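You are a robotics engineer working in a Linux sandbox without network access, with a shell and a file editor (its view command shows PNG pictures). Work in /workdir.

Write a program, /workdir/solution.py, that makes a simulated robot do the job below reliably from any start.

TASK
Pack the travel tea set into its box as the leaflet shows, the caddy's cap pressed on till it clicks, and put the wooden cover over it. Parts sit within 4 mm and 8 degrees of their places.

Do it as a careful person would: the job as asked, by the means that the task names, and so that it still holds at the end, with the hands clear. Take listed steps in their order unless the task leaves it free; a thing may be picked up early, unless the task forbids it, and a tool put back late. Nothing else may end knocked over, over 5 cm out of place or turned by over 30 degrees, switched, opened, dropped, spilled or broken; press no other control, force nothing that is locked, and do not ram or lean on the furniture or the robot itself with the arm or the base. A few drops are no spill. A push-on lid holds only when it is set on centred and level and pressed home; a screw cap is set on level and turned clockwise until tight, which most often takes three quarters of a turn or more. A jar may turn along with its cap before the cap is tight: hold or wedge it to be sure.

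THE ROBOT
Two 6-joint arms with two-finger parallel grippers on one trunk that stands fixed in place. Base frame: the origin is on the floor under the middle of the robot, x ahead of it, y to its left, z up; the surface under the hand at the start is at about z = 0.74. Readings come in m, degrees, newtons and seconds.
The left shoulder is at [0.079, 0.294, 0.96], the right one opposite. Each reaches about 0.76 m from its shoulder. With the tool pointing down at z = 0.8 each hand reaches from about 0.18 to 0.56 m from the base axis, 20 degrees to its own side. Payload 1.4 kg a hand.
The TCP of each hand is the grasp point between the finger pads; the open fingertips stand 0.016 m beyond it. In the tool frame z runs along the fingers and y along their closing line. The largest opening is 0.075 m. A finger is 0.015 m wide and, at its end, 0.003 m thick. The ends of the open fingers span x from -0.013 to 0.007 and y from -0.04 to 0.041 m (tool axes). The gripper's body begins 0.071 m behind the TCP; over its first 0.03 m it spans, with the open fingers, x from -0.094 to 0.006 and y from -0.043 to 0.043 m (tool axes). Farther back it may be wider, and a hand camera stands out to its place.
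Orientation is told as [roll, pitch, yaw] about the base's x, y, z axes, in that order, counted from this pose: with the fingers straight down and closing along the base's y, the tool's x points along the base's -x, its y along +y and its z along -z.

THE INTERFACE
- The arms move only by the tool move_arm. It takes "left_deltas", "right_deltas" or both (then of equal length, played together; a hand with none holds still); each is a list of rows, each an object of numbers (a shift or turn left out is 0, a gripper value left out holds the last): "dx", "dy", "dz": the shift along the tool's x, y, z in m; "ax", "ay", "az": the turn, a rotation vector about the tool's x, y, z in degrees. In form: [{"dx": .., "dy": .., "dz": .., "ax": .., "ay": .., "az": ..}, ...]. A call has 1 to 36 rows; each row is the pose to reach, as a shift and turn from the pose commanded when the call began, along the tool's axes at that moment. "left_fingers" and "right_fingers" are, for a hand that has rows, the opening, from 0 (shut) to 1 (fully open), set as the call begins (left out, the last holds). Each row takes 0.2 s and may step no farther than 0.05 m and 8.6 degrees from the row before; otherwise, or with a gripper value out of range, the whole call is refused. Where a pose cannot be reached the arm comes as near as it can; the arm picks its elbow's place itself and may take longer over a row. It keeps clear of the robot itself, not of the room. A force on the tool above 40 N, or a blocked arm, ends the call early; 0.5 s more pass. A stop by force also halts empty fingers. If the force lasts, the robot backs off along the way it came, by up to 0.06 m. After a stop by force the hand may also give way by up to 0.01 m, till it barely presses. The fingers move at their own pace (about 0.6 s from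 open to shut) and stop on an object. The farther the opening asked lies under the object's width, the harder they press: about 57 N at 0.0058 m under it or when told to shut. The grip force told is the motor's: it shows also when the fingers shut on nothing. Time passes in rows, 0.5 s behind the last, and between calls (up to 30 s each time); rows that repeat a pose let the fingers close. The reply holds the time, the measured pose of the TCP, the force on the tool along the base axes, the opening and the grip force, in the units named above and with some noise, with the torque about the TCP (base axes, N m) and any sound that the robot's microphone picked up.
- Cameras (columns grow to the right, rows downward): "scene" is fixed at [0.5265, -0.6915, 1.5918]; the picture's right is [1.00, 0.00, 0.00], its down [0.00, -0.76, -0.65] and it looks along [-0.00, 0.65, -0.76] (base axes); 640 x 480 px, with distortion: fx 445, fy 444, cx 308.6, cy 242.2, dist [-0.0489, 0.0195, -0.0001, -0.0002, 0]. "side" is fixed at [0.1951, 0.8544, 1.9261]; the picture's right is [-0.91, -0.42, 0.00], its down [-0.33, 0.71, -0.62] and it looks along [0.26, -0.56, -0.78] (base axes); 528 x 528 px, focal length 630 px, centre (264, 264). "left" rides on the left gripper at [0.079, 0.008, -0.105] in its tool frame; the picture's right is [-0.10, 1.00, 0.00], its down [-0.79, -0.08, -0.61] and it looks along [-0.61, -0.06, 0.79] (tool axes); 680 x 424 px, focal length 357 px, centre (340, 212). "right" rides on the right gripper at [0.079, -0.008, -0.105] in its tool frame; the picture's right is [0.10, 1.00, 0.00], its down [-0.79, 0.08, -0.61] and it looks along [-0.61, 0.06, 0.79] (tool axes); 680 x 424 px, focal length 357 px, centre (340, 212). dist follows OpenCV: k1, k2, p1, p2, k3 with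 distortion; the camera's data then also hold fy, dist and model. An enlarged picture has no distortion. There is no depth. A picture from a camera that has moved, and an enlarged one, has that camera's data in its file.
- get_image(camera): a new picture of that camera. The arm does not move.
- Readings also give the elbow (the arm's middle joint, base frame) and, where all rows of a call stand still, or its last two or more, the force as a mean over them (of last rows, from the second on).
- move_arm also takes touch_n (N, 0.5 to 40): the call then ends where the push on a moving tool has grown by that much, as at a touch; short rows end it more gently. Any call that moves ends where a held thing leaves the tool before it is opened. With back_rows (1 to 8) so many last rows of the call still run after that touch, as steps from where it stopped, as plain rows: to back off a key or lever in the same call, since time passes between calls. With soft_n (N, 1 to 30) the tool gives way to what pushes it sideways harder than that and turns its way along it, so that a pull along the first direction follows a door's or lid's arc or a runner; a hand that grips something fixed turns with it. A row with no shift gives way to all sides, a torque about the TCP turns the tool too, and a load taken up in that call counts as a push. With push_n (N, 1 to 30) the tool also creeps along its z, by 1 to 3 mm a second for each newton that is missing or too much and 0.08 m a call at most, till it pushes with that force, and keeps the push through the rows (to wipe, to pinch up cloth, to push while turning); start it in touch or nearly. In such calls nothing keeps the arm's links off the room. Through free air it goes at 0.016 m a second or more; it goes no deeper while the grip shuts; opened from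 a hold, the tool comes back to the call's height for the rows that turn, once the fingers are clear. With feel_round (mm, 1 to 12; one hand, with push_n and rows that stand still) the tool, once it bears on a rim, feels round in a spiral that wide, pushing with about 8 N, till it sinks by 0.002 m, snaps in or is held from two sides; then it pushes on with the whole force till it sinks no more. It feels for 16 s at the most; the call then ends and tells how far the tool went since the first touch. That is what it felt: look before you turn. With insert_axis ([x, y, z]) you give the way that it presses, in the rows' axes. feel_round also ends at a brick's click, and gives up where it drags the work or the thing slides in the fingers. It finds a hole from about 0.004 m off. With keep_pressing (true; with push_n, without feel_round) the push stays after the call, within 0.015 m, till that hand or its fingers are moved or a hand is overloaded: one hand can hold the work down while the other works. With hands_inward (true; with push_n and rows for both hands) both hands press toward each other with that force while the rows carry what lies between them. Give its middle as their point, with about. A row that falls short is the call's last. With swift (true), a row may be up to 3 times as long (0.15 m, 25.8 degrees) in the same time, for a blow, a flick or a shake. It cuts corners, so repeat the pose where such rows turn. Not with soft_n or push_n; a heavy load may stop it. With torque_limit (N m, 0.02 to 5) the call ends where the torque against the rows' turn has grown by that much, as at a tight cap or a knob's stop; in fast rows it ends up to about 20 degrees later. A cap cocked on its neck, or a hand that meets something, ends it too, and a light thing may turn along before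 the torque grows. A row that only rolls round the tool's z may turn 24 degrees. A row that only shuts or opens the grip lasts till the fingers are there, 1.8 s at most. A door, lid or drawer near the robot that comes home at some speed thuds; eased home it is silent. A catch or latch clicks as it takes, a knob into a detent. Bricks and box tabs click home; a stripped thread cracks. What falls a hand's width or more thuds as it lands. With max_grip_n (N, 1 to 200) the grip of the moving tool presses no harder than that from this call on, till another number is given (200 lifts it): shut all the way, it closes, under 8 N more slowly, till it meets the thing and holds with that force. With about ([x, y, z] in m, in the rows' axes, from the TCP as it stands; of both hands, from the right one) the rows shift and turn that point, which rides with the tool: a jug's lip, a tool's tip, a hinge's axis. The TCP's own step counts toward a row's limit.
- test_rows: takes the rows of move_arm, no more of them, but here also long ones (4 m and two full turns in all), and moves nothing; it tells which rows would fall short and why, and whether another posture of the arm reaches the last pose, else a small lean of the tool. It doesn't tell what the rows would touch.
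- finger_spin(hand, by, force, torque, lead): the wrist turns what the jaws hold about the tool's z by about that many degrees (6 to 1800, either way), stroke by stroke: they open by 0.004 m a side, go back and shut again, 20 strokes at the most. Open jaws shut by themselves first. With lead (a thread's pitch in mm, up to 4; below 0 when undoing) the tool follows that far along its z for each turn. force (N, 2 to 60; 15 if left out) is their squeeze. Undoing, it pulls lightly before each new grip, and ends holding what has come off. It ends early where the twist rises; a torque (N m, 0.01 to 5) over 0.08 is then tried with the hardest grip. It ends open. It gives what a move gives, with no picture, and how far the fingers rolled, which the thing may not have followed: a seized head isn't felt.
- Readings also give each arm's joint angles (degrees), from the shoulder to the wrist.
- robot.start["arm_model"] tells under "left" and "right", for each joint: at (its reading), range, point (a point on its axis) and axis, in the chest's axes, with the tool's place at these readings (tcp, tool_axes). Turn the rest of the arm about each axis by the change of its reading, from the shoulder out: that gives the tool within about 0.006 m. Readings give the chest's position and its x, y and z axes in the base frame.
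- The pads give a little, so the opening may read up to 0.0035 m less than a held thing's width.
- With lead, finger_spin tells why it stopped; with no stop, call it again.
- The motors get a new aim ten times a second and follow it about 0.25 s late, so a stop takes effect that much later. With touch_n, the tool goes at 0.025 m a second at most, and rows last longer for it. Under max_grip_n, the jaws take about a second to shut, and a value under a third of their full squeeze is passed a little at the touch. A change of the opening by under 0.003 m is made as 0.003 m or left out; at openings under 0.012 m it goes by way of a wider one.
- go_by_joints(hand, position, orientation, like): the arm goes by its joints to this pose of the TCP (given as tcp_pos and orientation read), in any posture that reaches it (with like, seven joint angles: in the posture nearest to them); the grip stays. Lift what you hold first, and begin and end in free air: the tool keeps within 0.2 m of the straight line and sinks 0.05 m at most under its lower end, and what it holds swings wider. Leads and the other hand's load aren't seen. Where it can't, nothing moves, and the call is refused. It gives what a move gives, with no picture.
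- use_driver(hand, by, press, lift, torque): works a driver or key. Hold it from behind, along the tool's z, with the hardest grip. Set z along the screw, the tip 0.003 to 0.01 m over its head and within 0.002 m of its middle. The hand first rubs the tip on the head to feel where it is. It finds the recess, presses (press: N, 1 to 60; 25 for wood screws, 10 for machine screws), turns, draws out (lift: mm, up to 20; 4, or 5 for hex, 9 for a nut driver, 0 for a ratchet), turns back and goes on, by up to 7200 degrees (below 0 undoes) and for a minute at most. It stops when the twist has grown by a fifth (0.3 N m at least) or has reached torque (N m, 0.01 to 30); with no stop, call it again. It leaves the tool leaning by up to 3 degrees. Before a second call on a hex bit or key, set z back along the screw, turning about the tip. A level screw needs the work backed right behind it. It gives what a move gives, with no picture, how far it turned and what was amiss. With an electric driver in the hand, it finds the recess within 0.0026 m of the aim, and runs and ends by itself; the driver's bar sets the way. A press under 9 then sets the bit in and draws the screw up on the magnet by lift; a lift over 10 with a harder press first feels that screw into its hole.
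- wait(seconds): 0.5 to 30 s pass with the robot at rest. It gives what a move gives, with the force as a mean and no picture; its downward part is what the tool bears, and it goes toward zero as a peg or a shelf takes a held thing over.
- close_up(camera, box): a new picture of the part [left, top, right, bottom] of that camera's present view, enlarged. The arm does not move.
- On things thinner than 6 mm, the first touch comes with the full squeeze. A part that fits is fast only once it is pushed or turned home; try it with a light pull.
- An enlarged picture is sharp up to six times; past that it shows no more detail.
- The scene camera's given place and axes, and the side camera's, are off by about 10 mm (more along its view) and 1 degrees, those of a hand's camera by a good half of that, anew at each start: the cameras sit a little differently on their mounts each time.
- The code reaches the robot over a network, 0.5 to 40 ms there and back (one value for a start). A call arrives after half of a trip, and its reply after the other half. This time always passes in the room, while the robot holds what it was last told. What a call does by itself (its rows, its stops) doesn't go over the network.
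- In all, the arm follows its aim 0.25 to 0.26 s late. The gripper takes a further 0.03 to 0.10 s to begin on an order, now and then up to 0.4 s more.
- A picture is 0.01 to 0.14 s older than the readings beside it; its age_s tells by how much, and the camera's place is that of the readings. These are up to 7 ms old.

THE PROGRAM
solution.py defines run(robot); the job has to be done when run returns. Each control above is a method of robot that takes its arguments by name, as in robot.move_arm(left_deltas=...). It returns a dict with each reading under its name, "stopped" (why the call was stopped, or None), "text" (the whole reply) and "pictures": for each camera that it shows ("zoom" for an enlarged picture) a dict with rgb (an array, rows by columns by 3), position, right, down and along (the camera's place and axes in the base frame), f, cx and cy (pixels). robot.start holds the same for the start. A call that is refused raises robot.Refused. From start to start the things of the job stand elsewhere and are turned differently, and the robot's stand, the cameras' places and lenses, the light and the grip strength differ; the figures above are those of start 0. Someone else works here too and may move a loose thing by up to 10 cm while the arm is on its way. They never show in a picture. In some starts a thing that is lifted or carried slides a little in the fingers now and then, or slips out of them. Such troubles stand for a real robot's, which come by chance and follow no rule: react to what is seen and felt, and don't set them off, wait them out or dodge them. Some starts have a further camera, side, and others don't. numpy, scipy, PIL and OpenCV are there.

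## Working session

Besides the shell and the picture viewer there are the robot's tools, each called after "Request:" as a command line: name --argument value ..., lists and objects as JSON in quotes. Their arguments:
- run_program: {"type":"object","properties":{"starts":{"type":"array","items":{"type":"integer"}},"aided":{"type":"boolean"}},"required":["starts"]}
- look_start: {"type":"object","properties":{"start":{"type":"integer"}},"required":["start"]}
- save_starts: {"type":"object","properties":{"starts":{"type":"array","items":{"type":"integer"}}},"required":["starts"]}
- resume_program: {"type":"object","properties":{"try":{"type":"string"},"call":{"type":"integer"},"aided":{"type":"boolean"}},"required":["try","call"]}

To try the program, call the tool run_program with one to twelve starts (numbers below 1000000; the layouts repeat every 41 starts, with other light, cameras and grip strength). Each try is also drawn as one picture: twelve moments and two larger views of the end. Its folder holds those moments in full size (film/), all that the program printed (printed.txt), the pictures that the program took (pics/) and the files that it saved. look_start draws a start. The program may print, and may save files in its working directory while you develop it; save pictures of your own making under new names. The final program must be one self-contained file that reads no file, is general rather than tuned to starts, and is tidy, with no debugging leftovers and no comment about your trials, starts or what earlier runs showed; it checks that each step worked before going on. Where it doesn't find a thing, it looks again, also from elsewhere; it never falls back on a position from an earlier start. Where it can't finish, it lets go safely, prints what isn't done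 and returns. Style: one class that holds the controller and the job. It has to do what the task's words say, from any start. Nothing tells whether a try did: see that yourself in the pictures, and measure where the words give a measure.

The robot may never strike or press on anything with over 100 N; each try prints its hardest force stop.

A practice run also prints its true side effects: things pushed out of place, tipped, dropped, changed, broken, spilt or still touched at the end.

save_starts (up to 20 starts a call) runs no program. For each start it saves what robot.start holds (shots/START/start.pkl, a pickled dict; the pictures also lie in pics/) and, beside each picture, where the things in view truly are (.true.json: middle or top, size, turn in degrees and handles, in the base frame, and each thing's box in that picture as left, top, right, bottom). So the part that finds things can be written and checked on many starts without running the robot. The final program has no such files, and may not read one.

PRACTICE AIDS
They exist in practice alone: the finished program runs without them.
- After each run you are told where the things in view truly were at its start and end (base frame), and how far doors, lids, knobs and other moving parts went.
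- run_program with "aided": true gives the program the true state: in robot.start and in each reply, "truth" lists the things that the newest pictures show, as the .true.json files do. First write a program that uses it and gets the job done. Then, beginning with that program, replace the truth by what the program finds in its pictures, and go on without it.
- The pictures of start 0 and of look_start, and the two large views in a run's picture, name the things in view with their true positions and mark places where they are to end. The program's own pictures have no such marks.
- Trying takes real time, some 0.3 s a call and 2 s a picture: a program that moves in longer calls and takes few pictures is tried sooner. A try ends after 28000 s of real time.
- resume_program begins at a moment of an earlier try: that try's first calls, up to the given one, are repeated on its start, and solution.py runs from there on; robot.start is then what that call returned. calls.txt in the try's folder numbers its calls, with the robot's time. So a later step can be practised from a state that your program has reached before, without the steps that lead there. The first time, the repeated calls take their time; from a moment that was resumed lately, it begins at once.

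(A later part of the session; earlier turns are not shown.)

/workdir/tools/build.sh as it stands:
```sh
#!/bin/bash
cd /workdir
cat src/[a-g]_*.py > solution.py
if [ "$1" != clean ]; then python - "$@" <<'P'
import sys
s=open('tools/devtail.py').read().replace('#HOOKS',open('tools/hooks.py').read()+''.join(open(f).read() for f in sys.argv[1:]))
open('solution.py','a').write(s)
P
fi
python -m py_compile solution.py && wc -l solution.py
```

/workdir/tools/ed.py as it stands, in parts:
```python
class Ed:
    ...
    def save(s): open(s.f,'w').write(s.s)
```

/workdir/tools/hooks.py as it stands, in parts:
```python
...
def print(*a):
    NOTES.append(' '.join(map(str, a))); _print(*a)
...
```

View /workdir/runs/041_start118/film.png

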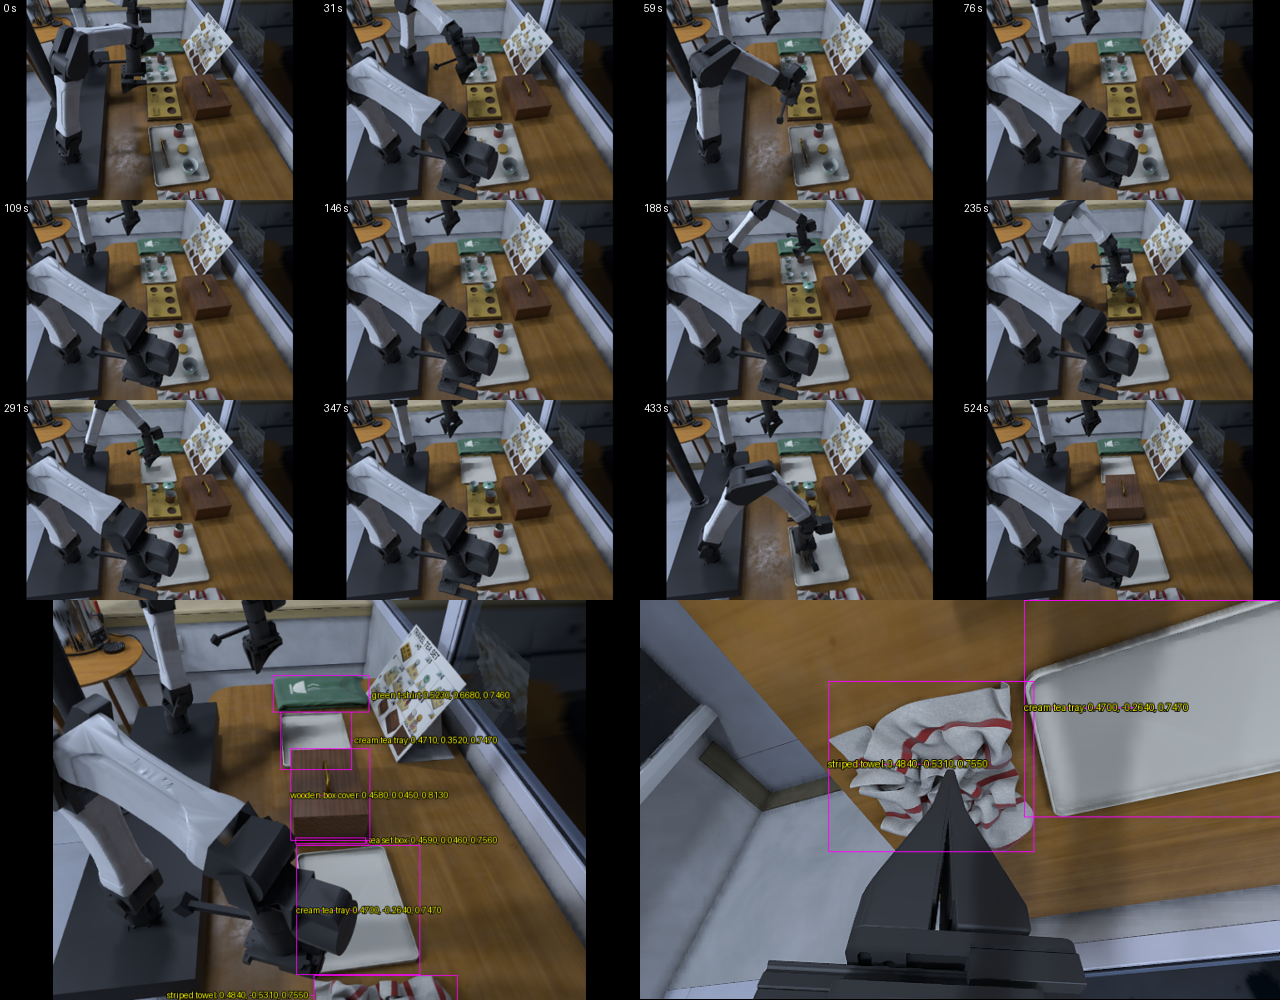

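```bash
cd /workdir; python - <<'E'
from PIL import Image
d='runs/041_start118/pics/'
ims=[Image.open(d+n).convert('RGB') for n in ('295_right.png','297_zoom.png','309_zoom.png','318_zoom.png')]
print([i.size for i in ims])
W=Image.new('RGB',(1360,848))
for k,i in enumerate(ims):
    i.thumbnail((680,424)); W.paste(i,((k%2)*680,(k//2)*424))
W.save('/tmp/v118.png')
E
ls runs/041_start119/pics | grep png | tr '\n' ' '; sed -n 95,420p runs/041_start119/calls.txt | awk '{printf "%s:%s:%s ", $1,$2,substr($4,1,1)}'
```

```text
[(680, 424), (680, 424), (680, 424), (680, 424)]
000_left.png 000_right.png 000_scene.png 000_side.png 005_left.png 008_left.png 010_left.png 013_left.png 015_left.png 018_left.png 021_left.png 025_right.png 028_right.png 030_right.png 033_right.png 035_right.png 038_right.png 041_right.png 043_right.png 046_right.png 047_zoom.png 049_zoom.png 050_zoom.png 051_zoom.png 052_zoom.png 053_zoom.png 057_left.png 058_zoom.png 059_zoom.png 060_zoom.png 061_zoom.png 062_zoom.png 066_right.png 067_zoom.png 071_left.png 072_zoom.png 076_right.png 079_right.png 083_right.png 086_right.png 088_right.png 092_right.png 095_right.png 099_left.png 101_left.png 106_left.png 108_left.png 111_left.png 113_left.png 115_left.png 118_left.png 120_left.png 122_left.png 125_left.png 127_left.png 129_left.png 131_left.png 135_left.png 137_left.png 138_zoom.png 141_left.png 143_left.png 147_left.png 157_right.png 159_right.png 163_right.png 166_right.png 168_right.png 171_right.png 176_right.png 177_zoom.png 178_right.png 180_right.png 182_right.png 184_right.png 187_right.png 189_right.png 190_zoom.png 192_right.png 194_right.png 197_right.png 202_right.png 204_right.png 206_right.png 209_right.png 214_right.png 215_zoom.png 216_right.png 219_left.png 222_left.png 226_left.png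 228_left.png 230_left.png 232_left.png 236_left.png 239_left.png 242_right.png 245_right.png 249_right.png 251_right.png 253_right.png 256_right.png 260_right.png 263_left.png 265_left.png 269_left.png 272_left.png 274_left.png 276_left.png 279_left.png 282_left.png 284_left.png 287_left.png 291_left.png 293_left.png 295_left.png 298_left.png 301_left.png 305_right.png 307_right.png 311_right.png 313_right.png 315_right.png 317_right.png 320_right.png 322_right.png 324_right.png 327_right.png 330_right.png 332_right.png 334_right.png 339_right.png 341_right.png 343_right.png 345_right.png 348_right.png 353_right.png 355_right.png 358_right.png 362_right.png 364_right.png 366_right.png 369_right.png 371_right.png 373_right.png 376_right.png 378_right.png 380_right.png 382_right.png 384_right.png 386_right.png 388_right.png 390_right.png 392_right.png 396_right.png 398_right.png 407_right.png 410_right.png 412_right.png 416_right.png 418_right.png 420_right.png 423_right.png 426_right.png 430_left.png 431_left.png 433_left.png 435_left.png 437_zoom.png 439_right.png 441_right.png 446_right.png 448_zoom.png 451_zoom.png 453_zoom.png 457_zoom.png 95:181.3:g 96:184.7:m 97:184.7:g 98:188.4:m 99:188.4:g 100:192.2:m 101:192.2:g 102:196.1:m 103:196.2:g 104:199.8:m 105:199.8:g 106:202.2:m 107:202.2:g 108:203.8:m 109:205.9:m 110:205.9:g 111:210.7:m 112:210.8:g 113:210.8:c 114:222.3:m 115:222.4:g 116:225.3:m 117:225.3:g 118:228.1:m 119:229.5:m 120:231.4:m 121:231.4:g 122:233.8:m 123:240.0:m 124:241.9:m 125:242.9:m 126:245.0:m 127:252.0:m 128:256.6:m 129:256.6:g 130:259.0:m 131:259.0:g 132:261.7:m 133:263.2:m 134:265.6:m 135:265.6:g 136:271.1:m 137:271.2:g 138:274.4:m 139:274.4:g 140:277.1:m 141:278.6:m 142:278.7:g 143:280.8:m 144:282.9:m 145:285.9:m 146:285.9:g 147:285.9:c 148:286.8:g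 149:289.1:m 150:289.2:g 151:292.8:m 152:292.8:g 153:297.7:m 154:297.7:g 155:301.6:m 156:301.6:g 157:304.5:m 158:304.5:g 159:304.6:c 160:309.6:m 161:309.7:g 162:312.3:m 163:312.4:g 164:315.1:m 165:317.3:m 166:317.3:g 167:320.6:m 168:322.0:m 169:323.9:m 170:323.9:g 171:327.2:m 172:327.2:g 173:330.4:m 174:330.5:g 175:332.7:m 176:334.5:m 177:334.5:g 178:335.9:m 179:338.0:m 180:341.2:m 181:341.2:g 182:341.3:c 183:342.0:g 184:348.3:m 185:353.4:m 186:353.5:g 187:356.2:m 188:356.2:g 189:358.8:m 190:360.2:m 191:362.1:m 192:362.1:g 193:366.1:m 194:366.2:g 195:369.6:m 196:369.6:g 197:373.3:m 198:373.4:g 199:375.5:m 200:377.0:m 201:377.0:g 202:378.4:m 203:380.6:m 204:380.6:g 205:389.0:m 206:394.6:m 207:394.6:g 208:397.4:m 209:397.4:g 210:400.0:m 211:401.4:m 212:403.4:m 213:403.4:g 214:407.4:m 215:407.4:g 216:410.5:m 217:410.5:g 218:413.5:m 219:415.5:m 220:415.5:g 221:417.7:m 222:419.8:m 223:419.8:g 224:427.0:m 225:431.4:m 226:431.4:g 227:434.1:m 228:434.1:g 229:436.9:m 230:438.3:m 231:440.2:m 232:440.2:g 233:445.0:m 234:445.1:g 235:448.6:m 236:448.7:g 237:452.7:m 238:452.7:g 239:455.2:m 240:456.9:m 241:456.9:g 242:459.2:m 243:461.4:m 244:461.4:g 245:468.0:m 246:468.0:g 247:470.6:m 248:470.6:g 249:473.1:m 250:474.6:m 251:476.5:m 252:476.5:g 253:482.4:m 254:482.4:g 255:486.4:m 256:486.4:g 257:488.9:m 258:490.6:m 259:490.7:g 260:493.2:m 261:495.3:m 262:495.3:g 263:502.9:m 264:506.5:m 265:506.5:g 266:508.8:m 267:508.8:g 268:511.9:m 269:513.4:m 270:515.3:m 271:515.3:g 272:519.1:m 273:519.1:g 274:522.5:m 275:522.5:g 276:525.8:m 277:525.8:g 278:529.6:m 279:529.6:g 280:533.3:m 281:533.3:g 282:537.0:m 283:537.1:g 284:539.4:m 285:541.1:m 286:541.1:g 287:542.5:m 288:544.6:m 289:544.6:g 290:549.9:m 291:550.0:g 292:552.8:m 293:552.8:g 294:555.3:m 295:556.8:m 296:558.7:m 297:558.7:g 298:563.8:m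 299:563.8:g 300:567.1:m 301:567.1:g 302:570.8:m 303:570.8:g 304:573.1:m 305:574.4:m 306:574.4:g 307:576.3:m 308:577.2:m 309:579.0:m 310:581.1:m 311:581.1:g 312:587.9:m 313:587.9:g 314:590.8:m 315:590.8:g 316:593.5:m 317:594.5:m 318:596.4:m 319:596.4:g 320:601.9:m 321:601.9:g 322:606.7:m 323:606.7:g 324:609.2:m 325:610.3:m 326:610.3:g 327:615.5:m 328:615.5:g 329:619.6:m 330:619.6:g 331:623.7:m 332:623.7:g 333:626.1:m 334:626.2:g 335:630.1:m 336:630.1:g 337:633.0:m 338:633.0:g 339:636.8:m 340:636.8:g 341:639.7:m 342:639.7:g 343:644.1:m 344:644.1:g 345:647.5:m 346:647.5:g 347:652.2:m 348:652.2:g 349:655.1:m 350:656.6:m 351:656.6:g 352:661.2:m 353:661.2:g 354:664.2:m 355:665.8:m 356:667.9:m 357:673.5:m 358:675.5:m 359:676.4:m 360:678.5:m 361:684.3:m 362:684.3:g 363:691.3:m 364:691.3:g 365:694.1:m 366:694.2:g 367:696.6:m 368:697.5:m 369:699.5:m 370:699.5:g 371:704.9:m 372:705.0:g 373:710.0:m 374:710.1:g 375:712.8:m 376:713.9:m 377:713.9:g 378:715.7:m 379:717.9:m 380:717.9:g 381:723.6:m 382:729.3:m 383:729.4:g 384:729.4:g 385:733.2:m 386:733.2:g 387:738.6:m 388:738.6:g 389:743.4:m 390:743.4:c 391:748.6:m 392:748.6:g 393:751.3:m 394:751.4:g 395:754.4:m 396:755.3:m 397:757.0:m 398:759.0:m 399:759.0:g 400:764.3:m 401:764.3:c 402:769.5:m 403:769.5:c 404:779.0:m 405:779.0:c 406:783.0:m 407:783.9:m 408:786.0:m 409:786.0:c 410:792.5:m 411:797.5:m 
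```

View /tmp/v118.png

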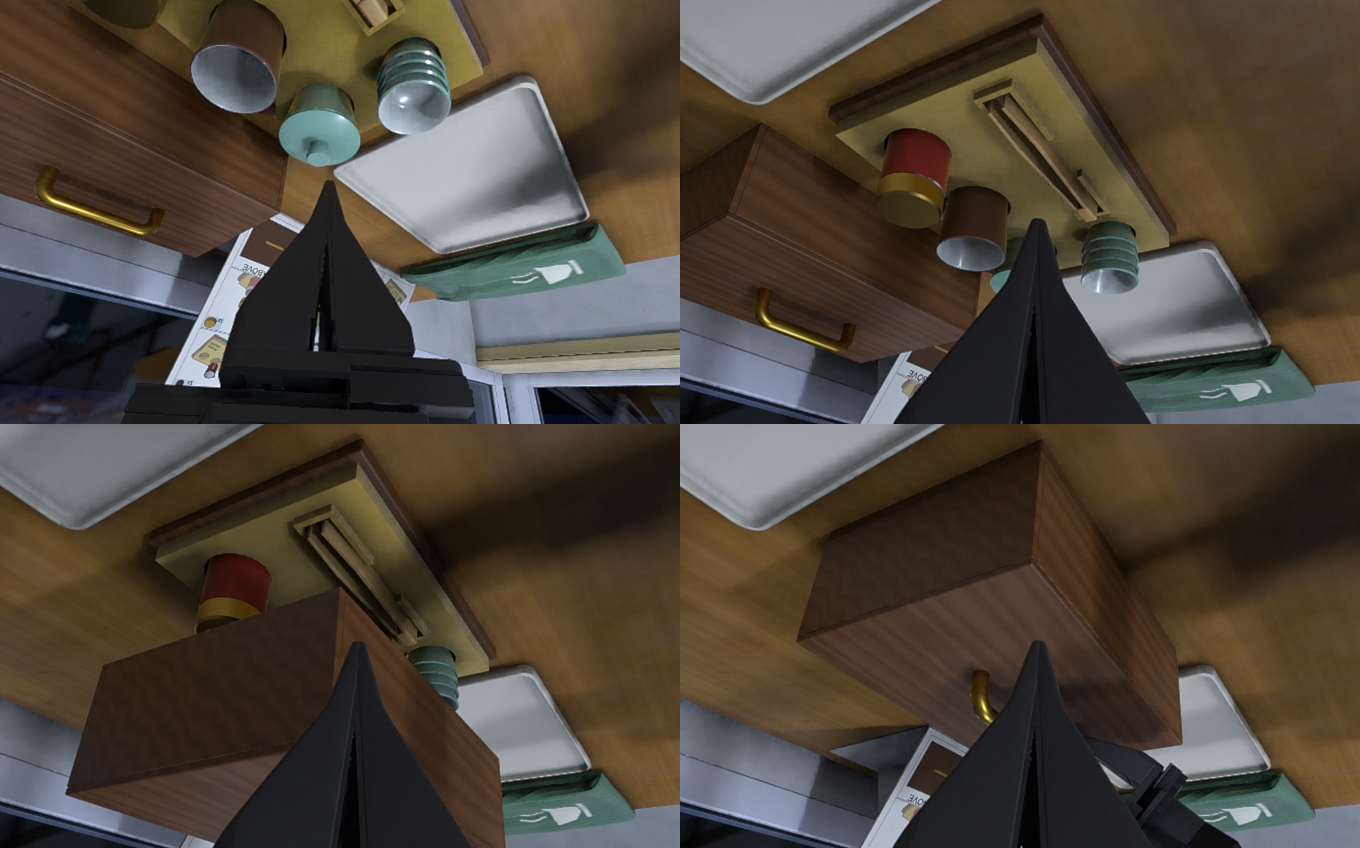

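```bash
cd /workdir; python - <<'E'
from PIL import Image, ImageDraw
d='runs/041_start119/pics/'
def sheet(names,out,cols=3):
    W=Image.new('RGB',(cols*510,318*((len(names)+cols-1)//cols)))
    for k,n in enumerate(names):
        i=Image.open(d+n+'.png').convert('RGB').resize((510,318)); ImageDraw.Draw(i).text((4,4),n,fill=(255,255,0)); W.paste(i,((k%cols)*510,(k//cols)*318))
    W.save(out)
sheet(['163_right','166_right','168_right','171_right','177_zoom','178_right','180_right','182_right','190_zoom'],'/tmp/v119a.png')
sheet(['358_right','362_right','364_right','369_right','376_right','384_right','392_right','396_right','398_right'],'/tmp/v119b.png')
E
```

```text
(no output)
```

View /tmp/v119a.png

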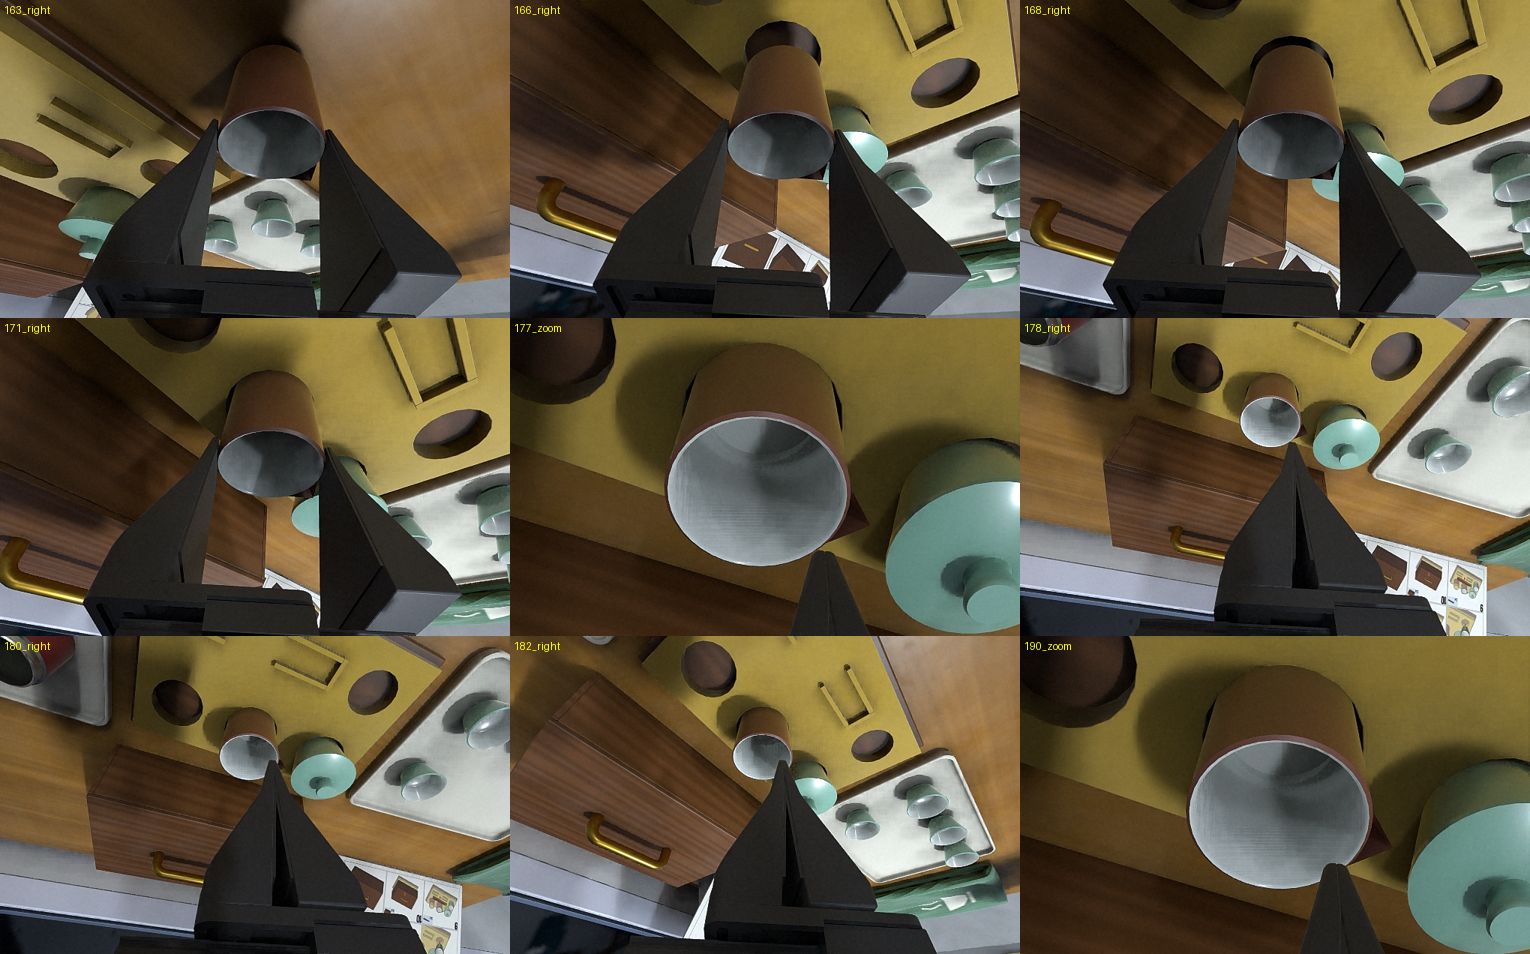

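View /tmp/v119b.png

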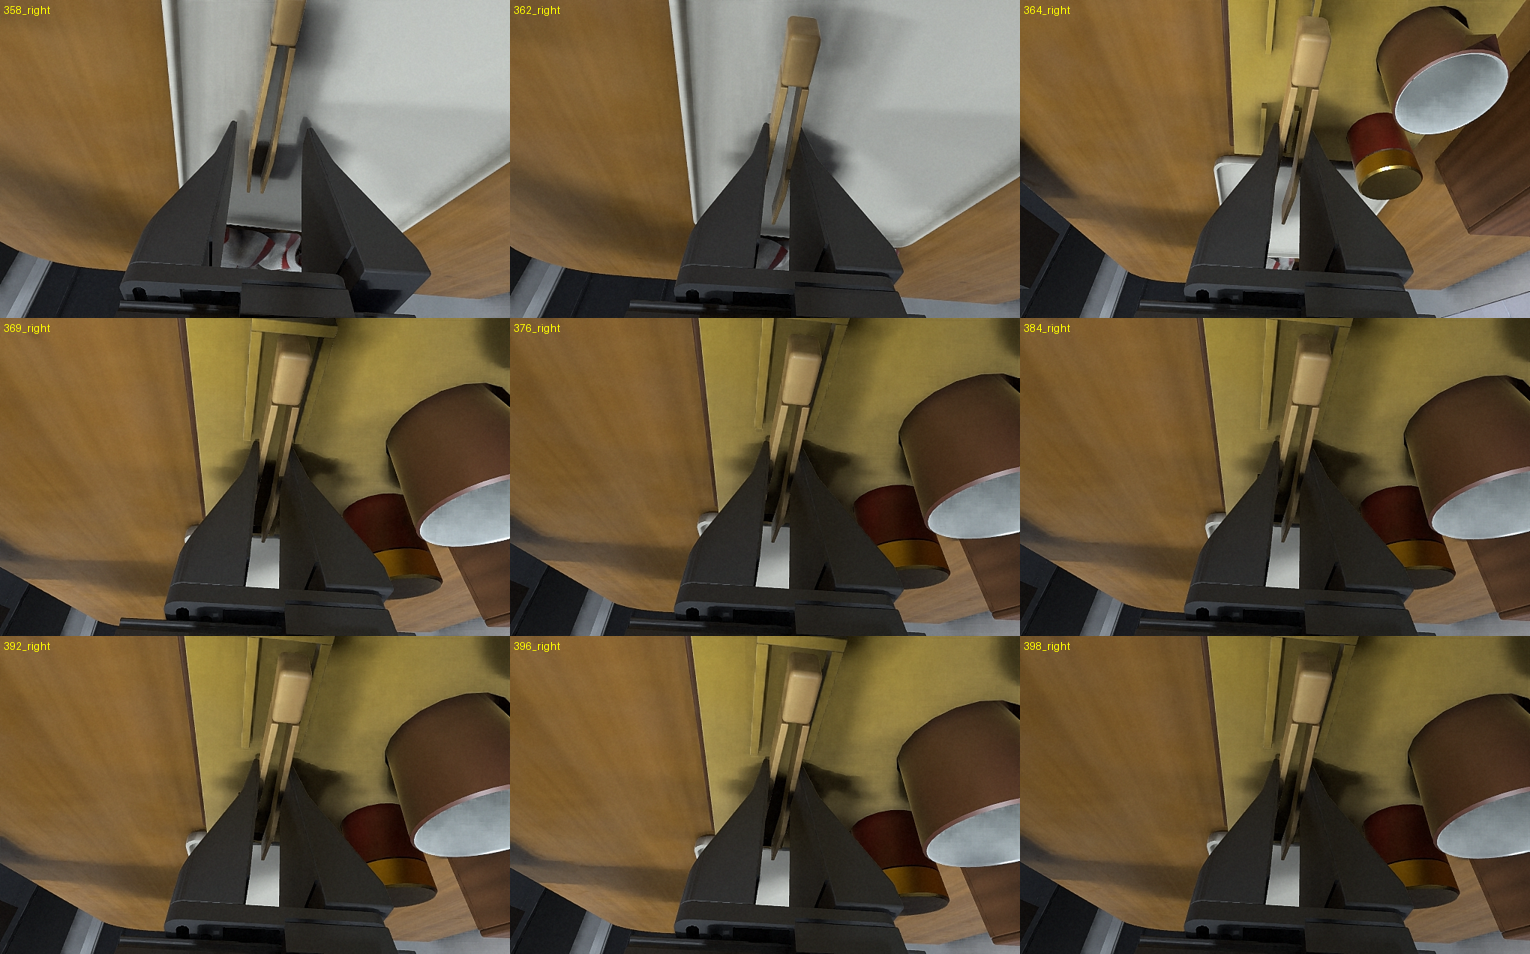

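```bash
cd /workdir; cat > tools/judge.py <<'E'
import sys, numpy as np
# rows: start; box x y yaw; bowl; lid; jug x y yaw; 4 cups; caddy; tongs x y yaw; cover x y yaw; cap   (mm, deg)
NOM=dict(bowl=(40,78),lid=(40,78),jug=(40,-2),cup=(-43,82),caddy=(40,-83),tongs=(-46,-36),cover=(0,0),cap=(40,-83))
for line in sys.stdin:
    if not line.strip(): continue
    p=[list(map(float,s.split())) for s in line.split(';')]
    k,(bx,by,yaw)=int(p[0][0]),p[1]; a=np.radians(yaw+90); R=np.array([[np.cos(a),np.sin(a)],[-np.sin(a),np.cos(a)]])
    out=[]; worst=0; wy=0
    for name,v in zip('bowl lid jug cup cup cup cup caddy tongs cover cap'.split(),p[2:]):
        if not v: out.append(name+':hidden'); continue
        d=np.linalg.norm(R@(np.array(v[:2])-(bx,by))-NOM[name]); worst=max(worst,d); out.append(f'{name}:{d:.1f}')
        if len(v)>2: wy=max(wy,abs(v[2]-yaw))
    print(k,f'worst {worst:.1f} mm {wy:.0f} deg |',' '.join(out))
E
python tools/judge.py <<'E'
81;460 40 -90;502 119;502 118;499 40 -89;417 121;416 122;416 121;416 122;499 -43;413 4 -90;461 39 -90;499 -43
85;460 40 -90;499 117;499 117;498 39 -89;415 121;417 121;416 121;415 122;501 -43;415 3 -90;461 40 -90;501 -43
113;468 55 -91;511 134;511 133;507 53 -90;424 138;425 137;424 137;425 138;507 -29;421 20 -91;466 55 -91;507 -29
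118;459 46 -94;502 119;503 120;499 41 -93;422 130;422 130;422 131;422 130;493 -38;;458 45 -94;
119;472 -168 -91;513 -93;512 -93;511 -172 -90;429 -84;428 -84;428 -84;428 -84;510 -252;427 -202 -91;472 -169 -91;510 -252
121;460 40 -90;500 117;500 116;498 39 -90;416 124;416 123;417 123;416 123;501 -43;415 3 -90;460 40 -90;501 -43
93;510 -160 -90;551 -83;550 -82;549 -162 -88;467 -79;468 -79;468 -79;468 -78;550 -243;462 -196 -90;511 -160 -90;550 -243
630;465 -168 -89;503 -91;503 -90;503 -168 -87;421 -89;422 -88;421 -88;422 -88;505 -250;418 -206 -89;467 -168 -89;506 -250
641;461 31 -87;496 111;496 111;499 33 -87;415 110;415 110;416 110;415 110;505 -49;414 -8 -87;461 31 -87;505 -49
652;472 -168 -91;514 -91;515 -91;510 -172 -90;430 -85;432 -84;431 -84;431 -84;510 -252;425 -202 -91;472 -169 -91;510 -252
663;508 -112 -89;549 -32;550 -33;548 -112 -89;467 -32;466 -32;466 -32;467 -31;548 -194;464 -146 -89;509 -111 -89;548 -194
674;511 -118 -93;556 -42;555 -43;550 -123 -93;473 -34;473 -34;472 -33;473 -33;547 -203;463 -151 -93;511 -117 -93;547 -203
E
cat tools/devtail.py tools/hooks.py
```

```text
81 worst 2.2 mm 1 deg | bowl:2.2 lid:2.0 jug:2.2 cup:1.0 cup:1.0 cup:1.4 cup:1.0 caddy:1.0 tongs:1.0 cover:1.4 cap:1.0
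85 worst 2.2 mm 1 deg | bowl:1.4 lid:1.4 jug:2.2 cup:2.2 cup:1.0 cup:1.4 cup:2.0 caddy:1.0 tongs:1.4 cover:1.0 cap:1.0
113 worst 2.5 mm 1 deg | bowl:2.4 lid:1.8 jug:1.2 cup:2.5 cup:1.6 cup:2.5 cup:1.5 caddy:0.6 tongs:0.4 cover:2.0 cap:0.6
118 worst 3.1 mm 1 deg | bowl:3.1 lid:1.7 jug:0.3 cup:0.8 cup:0.8 cup:0.3 cup:0.8 caddy:1.6 tongs:hidden cover:1.4 cap:hidden
119 worst 2.7 mm 1 deg | bowl:2.3 lid:2.7 jug:1.6 cup:1.9 cup:2.7 cup:2.7 cup:2.7 caddy:0.6 tongs:2.0 cover:1.0 cap:0.6
121 worst 2.2 mm 0 deg | bowl:1.0 lid:2.0 jug:2.2 cup:2.2 cup:1.4 cup:1.0 cup:1.4 caddy:1.0 tongs:1.4 cover:0.0 cap:1.0
93 worst 2.0 mm 2 deg | bowl:1.4 lid:0.0 jug:1.0 cup:1.0 cup:1.4 cup:1.4 cup:1.0 caddy:0.0 tongs:2.0 cover:1.0 cap:0.0
630 worst 2.4 mm 2 deg | bowl:1.8 lid:0.9 jug:2.4 cup:2.3 cup:1.9 cup:1.3 cup:1.9 caddy:1.5 tongs:2.0 cover:2.0 cap:0.5
641 worst 3.0 mm 0 deg | bowl:0.9 lid:0.9 jug:2.8 cup:1.4 cup:1.4 cup:2.3 cup:1.4 caddy:0.8 tongs:3.0 cover:0.0 cap:0.8
652 worst 2.4 mm 1 deg | bowl:0.7 lid:1.7 jug:2.4 cup:0.5 cup:2.0 cup:1.4 cup:1.4 caddy:0.6 tongs:1.3 cover:1.0 cap:0.6
663 worst 3.6 mm 0 deg | bowl:2.7 lid:3.4 jug:1.3 cup:3.6 cup:2.7 cup:2.7 cup:3.4 caddy:1.5 tongs:3.1 cover:1.4 cap:1.5
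674 worst 1.2 mm 0 deg | bowl:1.0 lid:0.8 jug:1.2 cup:0.7 cup:0.7 cup:0.9 cup:1.1 caddy:0.4 tongs:0.6 cover:1.0 cap:0.4


# ======== development wrapper ========
import pickle, time
np.set_printoptions(precision=2, suppress=True, linewidth=200)
LOG = []; STATES = {}; RESUME = None
class Spy:
    def __init__(s, r): s.r = r; s.start = r.start; s.Refused = r.Refused; s.n = 0; s.truth = r.start.get('truth'); s.t = 0; s.seen_text = set()
    def __getattr__(s, name):
        f = getattr(s.r, name)
        def call(**kw):
            out = f(**kw); s.n += 1; s.t = out.get('t', s.t)
            if out.get('truth'): s.truth = out['truth']
            extra = [l for l in out['text'].split('\n') if l and not l.startswith(('t:', 'left_', 'right_', 'chest', 'picture', 'Picture', 'left joints allow', 'right joints allow', 'stops so far'))]
            if name in ('move_arm', 'go_by_joints') and ((extra and 'snap' not in extra[0]) or out['stopped'] or name != 'move_arm'): print(f'   [{s.n}] !!', name, [l[:150] for l in extra])
            LOG.append(dict(what='call', n=s.n, name=name, kw={k: v for k, v in kw.items() if 'deltas' not in k}, out={k: v for k, v in out.items() if k not in ('pictures',)}))
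            return out
        return call
_fit = fit
def fit(views, model, frame, sigma, others=(), reaches=(9, 6, 4, 3, 2.5), expected=None):
    m = _fit(views, model, frame, sigma, others, reaches, expected)
    kind = {id(v): k for k, v in SHAPES.items()}
    LOG.append(dict(what='fit', n=getattr(views[0], 'n', 0), kind=kind.get(id(model)), start=frame, sigma=sigma, others=[(kind.get(id(a)), b) for a, b in others], reaches=reaches, expected=expected, match=m))
    return m
class Dev(Packer):
    def say(self, *a): print(f'[{self.robot.n}]', *a)
    def advance(self):
        idx = lambda t: None if t is None else self.things.index(t)
        STATES[self.robot.n] = pickle.dumps(dict(things=[(t.kind, t.frame, t.home, idx(t.base)) for t in self.things], arms=[{k: v for k, v in vars(a).items() if k != 'load'} for a in self.arms], spots=self.spots, pictures={h: {k: v for k, v in p.items()} for h, p in self.robot.start['pictures'].items() if h in ('left', 'right')} if not STATES else None, arm_model=self.robot.start['arm_model']))
        self.say('step', (self.next_step() or 'check')[0])
        super().advance()
    def look(self, arm, zoom=None, times=3):
        v = super().look(arm, zoom, times); v.n = self.robot.n
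        LOG.append(dict(what='view', n=v.n, hand=arm.hand, zoom=zoom is not None, camera=v.camera, focal=v.focal, centre=v.centre, tool=arm.tool, width=arm.width, angles=arm.angles, command=arm.command,
                        things=[(t.kind, t.frame) for t in self.things], box=self.box.frame, truth=self.robot.truth, grip=arm.grip, load=arm.load and arm.load.kind))
        return v
    def drive(self, arm, path, *a, **k):
        before = arm.angles - arm.slack; sag = arm.sag
        try: return super().drive(arm, path, *a, **k)
        finally:
            goal = true_tools(arm.chain, path[-1], arm.errors)[0]
            LOG.append(dict(what='drive', n=self.robot.n, hand=arm.hand, before=before, path=np.array(path), after=arm.angles - arm.slack, lag=arm.command - arm.angles, sag=sag, miss=arm.tool[:3, 3] - goal[:3, 3]))
    def true(self, kind, near=None):
        ts = [t for t in (self.robot.truth or []) if t['name'] == NAMES[kind]]
        if near is not None: ts.sort(key=lambda t: np.linalg.norm(np.array(t['centre']) - near[:3, 3]))
        return ts[0] if ts else None
    def versus(self, kind, frame):
        t = self.true(kind, frame)
        if not t: return ''
        return f"true-belief {(np.r_[t['centre'][:2], t['foot_top_z'][0]] - frame[:3, 3]) / MM} tilt {t['tilt']} yaw {t['yaw'] + 90 - yaw_of(frame) / DEG:.1f}"
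NAMES = dict(cup='green china cup', bowl='green brewing bowl', jug='brown sharing jug', lid='green bowl lid', caddy='red tea caddy', cap='gold caddy cap', tongs='bamboo cup tongs', box='tea set box', cover='wooden box cover')
#HOOKS
def run(robot):
    t0 = time.time(); spy = Spy(robot)
    if RESUME:
        old = pickle.load(open(f'/workdir/runs/{RESUME[0]}/dev.pkl', 'rb')); st = pickle.loads(old['states'][RESUME[1]])
        spy.start = {**old['start'], **robot.start, 'pictures': pickle.loads(old['states'][min(old['states'])])['pictures']}; spy.n = RESUME[1]
    p = Dev(spy)
    if RESUME:
        p.things = [Thing(k, f) for k, f, _, _ in st['things']]; p.box = p.things[0]; p.spots = st['spots']
        for t, (_, _, h, b) in zip(p.things, st['things']): t.home, t.base, t.checked = h, None if b is None else p.things[b], True
        for a, d in zip(p.arms, st['arms']): vars(a).update(d)
        p.calibrate = lambda: None
    try: p.run()
    finally:
        print('real', round(time.time() - t0), 'cpu', round(time.process_time()), 'sim', p.robot.t, 'calls', p.robot.n)
        for e in LOG:
            if e['what'] == 'fit': e['match'] = vars(e['match'])
        pickle.dump(dict(log=LOG, states=STATES, arms=[{k: v for k, v in vars(a).items() if k not in ('load', 'chain', 'home')} for a in p.arms], start={k: v for k, v in spy.start.items() if k != 'pictures'}), open('dev.pkl', 'wb'))
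NOTES = []
def note(self, *a): NOTES.append(f'[{self.robot.n}] ' + ' '.join(map(str, a)))
Dev.say = note
_print = print
def print(*a):
    NOTES.append(' '.join(map(str, a))); _print(*a)
def _calibrate(self):
    Packer.calibrate(self)
    out = []
    for arm in self.arms:
        own = [s for s in self.sightings if s.arm is arm]
        e = pose_errors(self.box.frame @ np.array([s.tool for s in own]), true_tools(arm.chain, [s.angles for s in own], arm.errors))
        out.append(f"{arm.hand} {len(own)} rms {np.sqrt((e[:, :3] ** 2).sum(1).mean()) / MM:.1f}")
    self.say('calibrated', *out, self.versus('box', self.box.frame))
Dev.calibrate = _calibrate
def _pick(self, arm, thing, hold):
    n = self.robot.n
    Packer.pick(self, arm, thing, hold)
    self.say('picked', thing.kind, arm.hand, f"tilt {np.degrees(np.arccos(-arm.tool[2, 2])):.0f} w {arm.width / MM:.1f} calls {self.robot.n - n}", (difference(inverse(hold), arm.grip) / np.repeat([MM, DEG], 3)).round(1))
Dev.pick = _pick
def _deliver(self, arm, base, eye):
    n = self.robot.n
    try: Packer.deliver(self, arm, base, eye)
    finally: self.say('placed calls', self.robot.n - n)
Dev.deliver = _deliver
def _sight(self, arm, base, eye, spot):
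    g = arm.grip
    r = Packer.sight(self, arm, base, eye, spot); u = np.repeat([MM, DEG], 3)
    self.say('  miss', (r[1] / u).round(1), 'grip', (difference(g, arm.grip) / u).round(1), 'sag', (arm.sag / DEG).round(1))
    return r
Dev.sight = _sight
def _seated(self, view, thing):
    v = Packer.seated(self, view, thing)
    seat = thing.base.frame @ SEATS[thing.kind, thing.base.kind].frame
    self.say('seated', thing.kind, v, (difference(seat, thing.frame) / np.repeat([MM, DEG], 3)).round(1))
    return v
Dev.seated = _seated
def _recover(self):
    _print(f'  (at call {self.robot.n})'); Packer.recover(self)
Dev.recover = _recover
def verdict(truth):
    by = lambda k: sorted([t for t in truth if t['name'] == NAMES[k]], key=lambda t: t['centre'][2])
    b = by('box')[0]; B = upright(b['centre'][:2] + [0.74], np.radians(b['yaw'] + 90)); out = []; ok = True
    want = dict(bowl=[(40, 78, 37)], lid=[(40, 78, 70)], jug=[(40, -2, 43)], cup=[(-43, 82, 28 + 10 * k) for k in range(4)], caddy=[(40, -83, 42)], cap=[(40, -83, 71)], tongs=[(-46, -36, 34)], cover=[(0, 0, 72.5)])
    for k, ws in want.items():
        if len(by(k)) < len(ws): out.append(k + ' unseen'); ok = False
        for t, w in zip(by(k), ws):
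            d = carry(inverse(B), t['centre']) / MM - w; yaw = (t['yaw'] - b['yaw'] + 180) % 360 - 180 if k in KEYED else 0
            bad = np.hypot(*d[:2]) > 4 or abs(d[2]) > 1.6 or t['tilt'] > 5 or abs(yaw) > 6; ok &= not bad
            if bad or np.hypot(*d[:2]) > 3.2 or abs(yaw) > 3: out.append(f"{k} {d.round(1)} tilt {t['tilt']} yaw {yaw}")
    return ('OK ' if ok else 'FAIL ') + '; '.join(out)
def _run(self):
    try: Packer.run(self)
    finally:
        if self.robot.truth:
            self.robot.r.get_image; t = self.robot.r.get_image(camera='scene').get('truth'); print('VERDICT', verdict(t))
        open('notes.txt', 'w').write('\n'.join(NOTES) + '\n')
Dev.run = _run
```

```bash
cd /workdir; tools/build.sh
```

```text
1798 solution.py
```

Request:
run_program --starts '[119]' --aided true

```text
start 119: the program ran to its end; ended at 602 s after 311 calls; force stops 0; side effects: none; picture: runs/042_start119/film.png
truly, at the start (base frame, m): tea set box middle [0.472, -0.168, 0.756], turned -91.0 degrees; green brewing bowl middle [0.506, -0.555, 0.769], turned 0.0 degrees; green bowl lid middle [0.501, 0.138, 0.758], turned 2.0 degrees; brown sharing jug middle [0.494, 0.23, 0.775], turned -88.0 degrees; green china cup middle [0.501, 0.046, 0.76], turned 2.0 degrees; green china cup middle [0.404, 0.224, 0.76], turned 2.0 degrees; green china cup middle [0.406, 0.134, 0.76], turned 2.0 degrees; green china cup middle [0.411, 0.045, 0.76], turned 2.0 degrees; red tea caddy middle [0.5, -0.373, 0.774], turned 0.0 degrees; bamboo cup tongs middle [0.415, -0.465, 0.752], turned -86.0 degrees; wooden box cover middle [0.698, -0.186, 0.801], turned -89.0 degrees; gold caddy cap middle [0.502, -0.46, 0.752], turned 0.0 degrees;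 green t-shirt middle [0.523, 0.468, 0.746], its own corners (two of the hem, then the upper outer ends) [[0.681, 0.517, 0.749], [0.68, 0.424, 0.75], [0.578, 0.37, 0.75], [0.578, 0.567, 0.737]], the middle of its top edge [0.706, 0.471, 0.742], 27% lying open; cream tea tray middle [0.47, -0.465, 0.747], turned -90.0 degrees; cream tea tray middle [0.465, 0.137, 0.747], turned -88.0 degrees
truly, at the end (base frame, m): tea set box middle [0.472, -0.168, 0.756], turned -91.0 degrees; green brewing bowl middle [0.514, -0.09, 0.777], turned 53.0 degrees; green bowl lid middle [0.515, -0.092, 0.81], turned -37.0 degrees; brown sharing jug middle [0.51, -0.171, 0.783], turned -85.0 degrees; green china cup middle [0.432, -0.086, 0.768], turned -11.0 degrees; green china cup middle [0.433, -0.086, 0.798], turned -35.0 degrees; green china cup middle [0.432, -0.086, 0.788], turned -23.0 degrees; green china cup middle [0.433, -0.086, 0.778], turned 1.0 degrees; red tea caddy middle [0.51, -0.252, 0.782], turned 17.0 degrees; bamboo cup tongs middle [0.427, -0.203, 0.774], turned -91.0 degrees; wooden box cover middle [0.473, -0.167, 0.813], turned -91.0 degrees; gold caddy cap middle [0.51, -0.252, 0.811], turned 18.0 degrees; cream tea tray middle [0.47, -0.465, 0.747], turned -90.0 degrees; green t-shirt middle [0.523, 0.468, 0.746], its own corners (two of the hem, then the upper outer ends) [[0.681, 0.517, 0.749], [0.68, 0.424, 0.75], [0.578, 0.37, 0.75], [0.578, 0.567, 0.737]], the middle of its top edge [0.706, 0.471, 0.742], 27% lying open; striped towel middle [0.484, -0.731, 0.755], its own corners [[0.614, -0.696, 0.741], [0.363, -0.629, 0.741], [0.366, -0.836, 0.741], [0.618, -0.823, 0.744]], 34% lying open; cream tea tray middle [0.465, 0.137, 0.747], turned -88.0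 degrees
VERDICT OK jug [-2.  -0.3  0. ] tilt 0 yaw 6.0
real 1114 cpu 96 sim 601.8 calls 310
```

```bash
cd /workdir; cp /tmp/clean_041.py solution.py; grep -n -A22 "step jug" runs/042_start119/notes.txt; grep -A10 "step tongs" runs/042_start119/notes.txt; grep -n -B1 -A28 "^def spout_yaw" src/d_vision.py; cat tools/dv.py
```

```text
17:[97] step jug
18-[108] picked jug left tilt 14 w 54.6 calls 8 [-0.6 -0.5  0.5 -0.4  0.8 -0.1]
19-[122] picked jug right tilt 13 w 54.2 calls 9 [-1.1  0.   1.3  0.4  0.5 -0. ]
20-[124]   miss [-3.8 -3.2 37.1 -0.7  1.1 -0. ] grip [-1.8 -1.9  2.5 -0.3  0.7  0. ] sag [ 0.  -0.3 -0.  -0.1  0.1  0. ]
21-[126]   miss [-0.8  1.  15.6 -0.7  1.   0.1] grip [ 0.1 -0.  -0.  -0.1 -0.1  0. ] sag [ 0.  -0.2 -0.2 -0.   0.1  0.1]
22-[129]   miss [-1.1  1.  -0.4 -1.   0.6  0.1] grip [ 0.4  0.2 -0.1 -0.3 -0.5 -0. ] sag [ 0.  -0.2 -0.2 -0.   0.1  0.1]
23-[129] placed calls 7
24-[135] seated jug True [-2.3 -1.2 -0.4 -1.4  1.3  5.3]
25-[135] step cup
26-[144] picked cup left tilt 18 w 48.0 calls 9 [-0.9  0.9  0.8  0.4  0.2  0.2]
27-[146]   miss [-0.9 -1.  35.7  0.1 -0.2  0.1] grip [ 0.   0.1  0.   0.2 -0.2  0. ] sag [ 0.   0.  -0.8  0.2  0.  -0. ]
28-[148]   miss [ 0.1 -0.1 15.3  0.2  0.2  0.3] grip [-0.  -0.1 -0.1 -0.1  0.2 -0. ] sag [ 0.1 -0.1 -0.6  0.1  0.  -0. ]
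29-[151]   miss [ 1.5 -0.7  0.2  0.1 -0.3  0.3] grip [-0.1  0.1  0.1  0.1 -0.1  0. ] sag [ 0.1 -0.1 -0.6  0.1  0.  -0. ]
30-[151] placed calls 7
31-[154] seated cup True [  1.5  -1.3  -0.   -0.1   0.1 -11.9]
32-[154] step cup
33-[163] picked cup right tilt 13 w 48.4 calls 9 [ 1.2  1.7  2.2  0.7 -0.1 -0.1]
34-[165]   miss [ 3.2 -0.7 45.4 -0.8  0.2  0.3] grip [-0.1  0.   0.  -0.   0.   0. ] sag [-0.   0.  -0.2  0.2  0.   0.1]
35-[167]   miss [-0.2 -0.7 23.8 -0.6  0.2 -0.1] grip [-0.  -0.2  0.1 -0.1  0.   0. ] sag [ 0.  -0.  -0.2  0.2  0.   0.1]
36-[170]   miss [-0.5 -1.8  7.2 -0.6 -0.1 -0.2] grip [-0.2 -0.3  0.2 -0.1  0.   0. ] sag [ 0.  -0.  -0.2  0.2  0.   0.1]
37-[170] placed calls 7
38-[173] seated cup True [ 0.4  0.4  0.1 -0.1  0.6 12.1]
39-[173] step cup
[261] step tongs
[269] picked tongs right tilt 14 w 13.6 calls 8 [ 0.2  1.   0.3 -1.1  0.4  0.2]
[271]   miss [ 2.   1.7 65.4  0.8 -0.3 -0.1] grip [-0.2  0.6  0.7  0.4 -0.2 -0. ] sag [ 0.  -0.1 -0.1 -0.1  0.1  0.1]
[273]   miss [ 2.6  2.1 10.8  1.1 -0.9 -0.1] grip [-0.1  0.3  0.4  0.2 -0.2  0.1] sag [ 0.  -0.1 -0.1 -0.   0.1  0.1]
[275]   miss [ 1.3 -0.2  9.5  1.  -1.3 -0.2] grip [ 0.  -0.1 -0.1 -0.1 -0.1  0. ] sag [ 0.  -0.1 -0.1 -0.   0.1  0.1]
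[278]   miss [ 2.   0.3  1.3  0.9 -1.2 -0.2] grip [-0.   0.3  0.3 -0.   0.  -0. ] sag [ 0.  -0.1 -0.1 -0.   0.1  0.1]
[278] placed calls 9
[281] seated tongs True [ 1.8  0.1  0.1  0.4  0.6 -0.1]
[281] step cover
[285] seated tongs None [ 1.8  0.1  0.1  0.4  0.6 -0.1]
[287] seated tongs True [ 1.7  0.8 -0.   0.2 -0.  -0.1]
246-
247:def spout_yaw(view, jug, others):
248-    """The turn of the jug that lays the edges of its spout best on the picture."""
249-    yaws, scores = np.arange(-180, 180) * DEG, []
250-    for yaw in yaws:
251-        frame = jug @ upright((0, 0, 0), yaw)
252-        points, normals, _ = facing_edges(view, SPOUT, frame, [(SHAPES["jug"], jug), *others])
253-        pixels = project(view, carry(frame, points))
254-        slopes = lookup(paint_slopes(view, CLAY, 1.5), pixels[None])[0] if len(points) else normals
255-        length = np.linalg.norm(slopes, axis=1) + 1e-6
256-        cosine = np.sum(slopes * normals, 1) / length
257-        scores.append(np.sum(in_sight(view, pixels) * cosine ** 5 * length / (length + 0.1)))
258-    return yaws[np.argmax(scores)], max(scores)
from lib import *
import glob,os
from PIL import Image
class Run:
    def __init__(s,name):
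        s.dir=f'/workdir/runs/{name}' if os.path.isdir(f'/workdir/runs/{name}') else sorted(glob.glob(f'/workdir/runs/{name}*'))[-1]; d=pickle.load(open(s.dir+'/dev.pkl','rb')); s.log=d['log']; s.arms={a['hand']:Record(**a) for a in d['arms']}; s.start=d['start']
        s.views={e['n']:e for e in s.log if e['what']=='view'}
        s.files=dict(zip([e['n'] for e in s.log if e['what']=='call' and e['name'] in('get_image','close_up')][::-1],sorted([f for f in glob.glob(s.dir+'/pics/*.png') if '/000_' not in f and '_scene' not in f],key=lambda f:int(os.path.basename(f).split('_')[0]))[::-1]))
    def of(s,what): return [e for e in s.log if e['what']==what]
    def rgb(s,n): return np.array(Image.open(s.files[n]).convert('RGB'))
    def view(s,n):
        e=s.views[n]; v=make_view(dict(rgb=s.rgb(n),f=e['focal'],cx=e['centre'][0]+.5,cy=e['centre'][1]+.5),e['camera']); hide_hand(v,e['tool'],e['width']); return v
    def fits(s,n): return [e for e in s.log if e['what']=='fit' and e['n']==n and e['kind']]
    def overlay(s,n,scale=1,which=None):
        v=s.view(n); im=cv2.resize(gam(s.rgb(n)),None,fx=scale,fy=scale,interpolation=cv2.INTER_CUBIC); best=[]
        for e in sorted(s.fits(n),key=lambda e:-e['match']['quality']*e['match']['count']):
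            m=e['match']
            if m['count'] and not any(b['kind']==e['kind'] and np.linalg.norm(b['match']['frame'][:3,3]-m['frame'][:3,3])<(0.2 if e['kind'] in('box','cover') else 0.006 if e['kind']=='cup' else 0.02) for b in best) and (which is None or e['kind'] in which): best.append(e)
        for k,e in enumerate(best[:12]):
            m=e['match']; dots(im,v,SHAPES[e['kind']],m['frame'],[(SHAPES[a],b) for a,b in e['others'] if a],scale,COL[k%6])
            cv2.putText(im,f"{e['kind']} q{m['quality']:.2f} s{m['seen']:.2f} n{m['count']}",(4,28+14*k),0,0.45,COL[k%6],1,cv2.LINE_AA)
        return im
    def show(s,ns,cols=3,scale=0.8,zoom=1,which=None,crop=None): mont([s.overlay(n,zoom,which) for n in ns],'/workdir/view/m.png',cols,scale,[str(n) for n in ns],crop)
COL=[(255,0,0),(0,255,255),(255,0,255),(255,255,0),(0,255,0),(80,120,255)]
def dots(im,v,model,frame,others=(),scale=1,col=(255,0,0)):
    P,_,_=facing_edges(v,model,frame,others); px=project(v,carry(frame,P)); vis.draw(im,px[in_sight(v,px)],col,scale,im); return im
U=np.repeat([MM,DEG],3)
if __name__=='__main__':
    R=Run(sys.argv[1]); ns=[int(a) for a in sys.argv[2:]] or list(R.views); R.show(ns,*( (1,1,2) if len(ns)==1 else (2,1) if len(ns)<=4 else (3,0.8) if len(ns)<=12 else (4,0.62)))
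```

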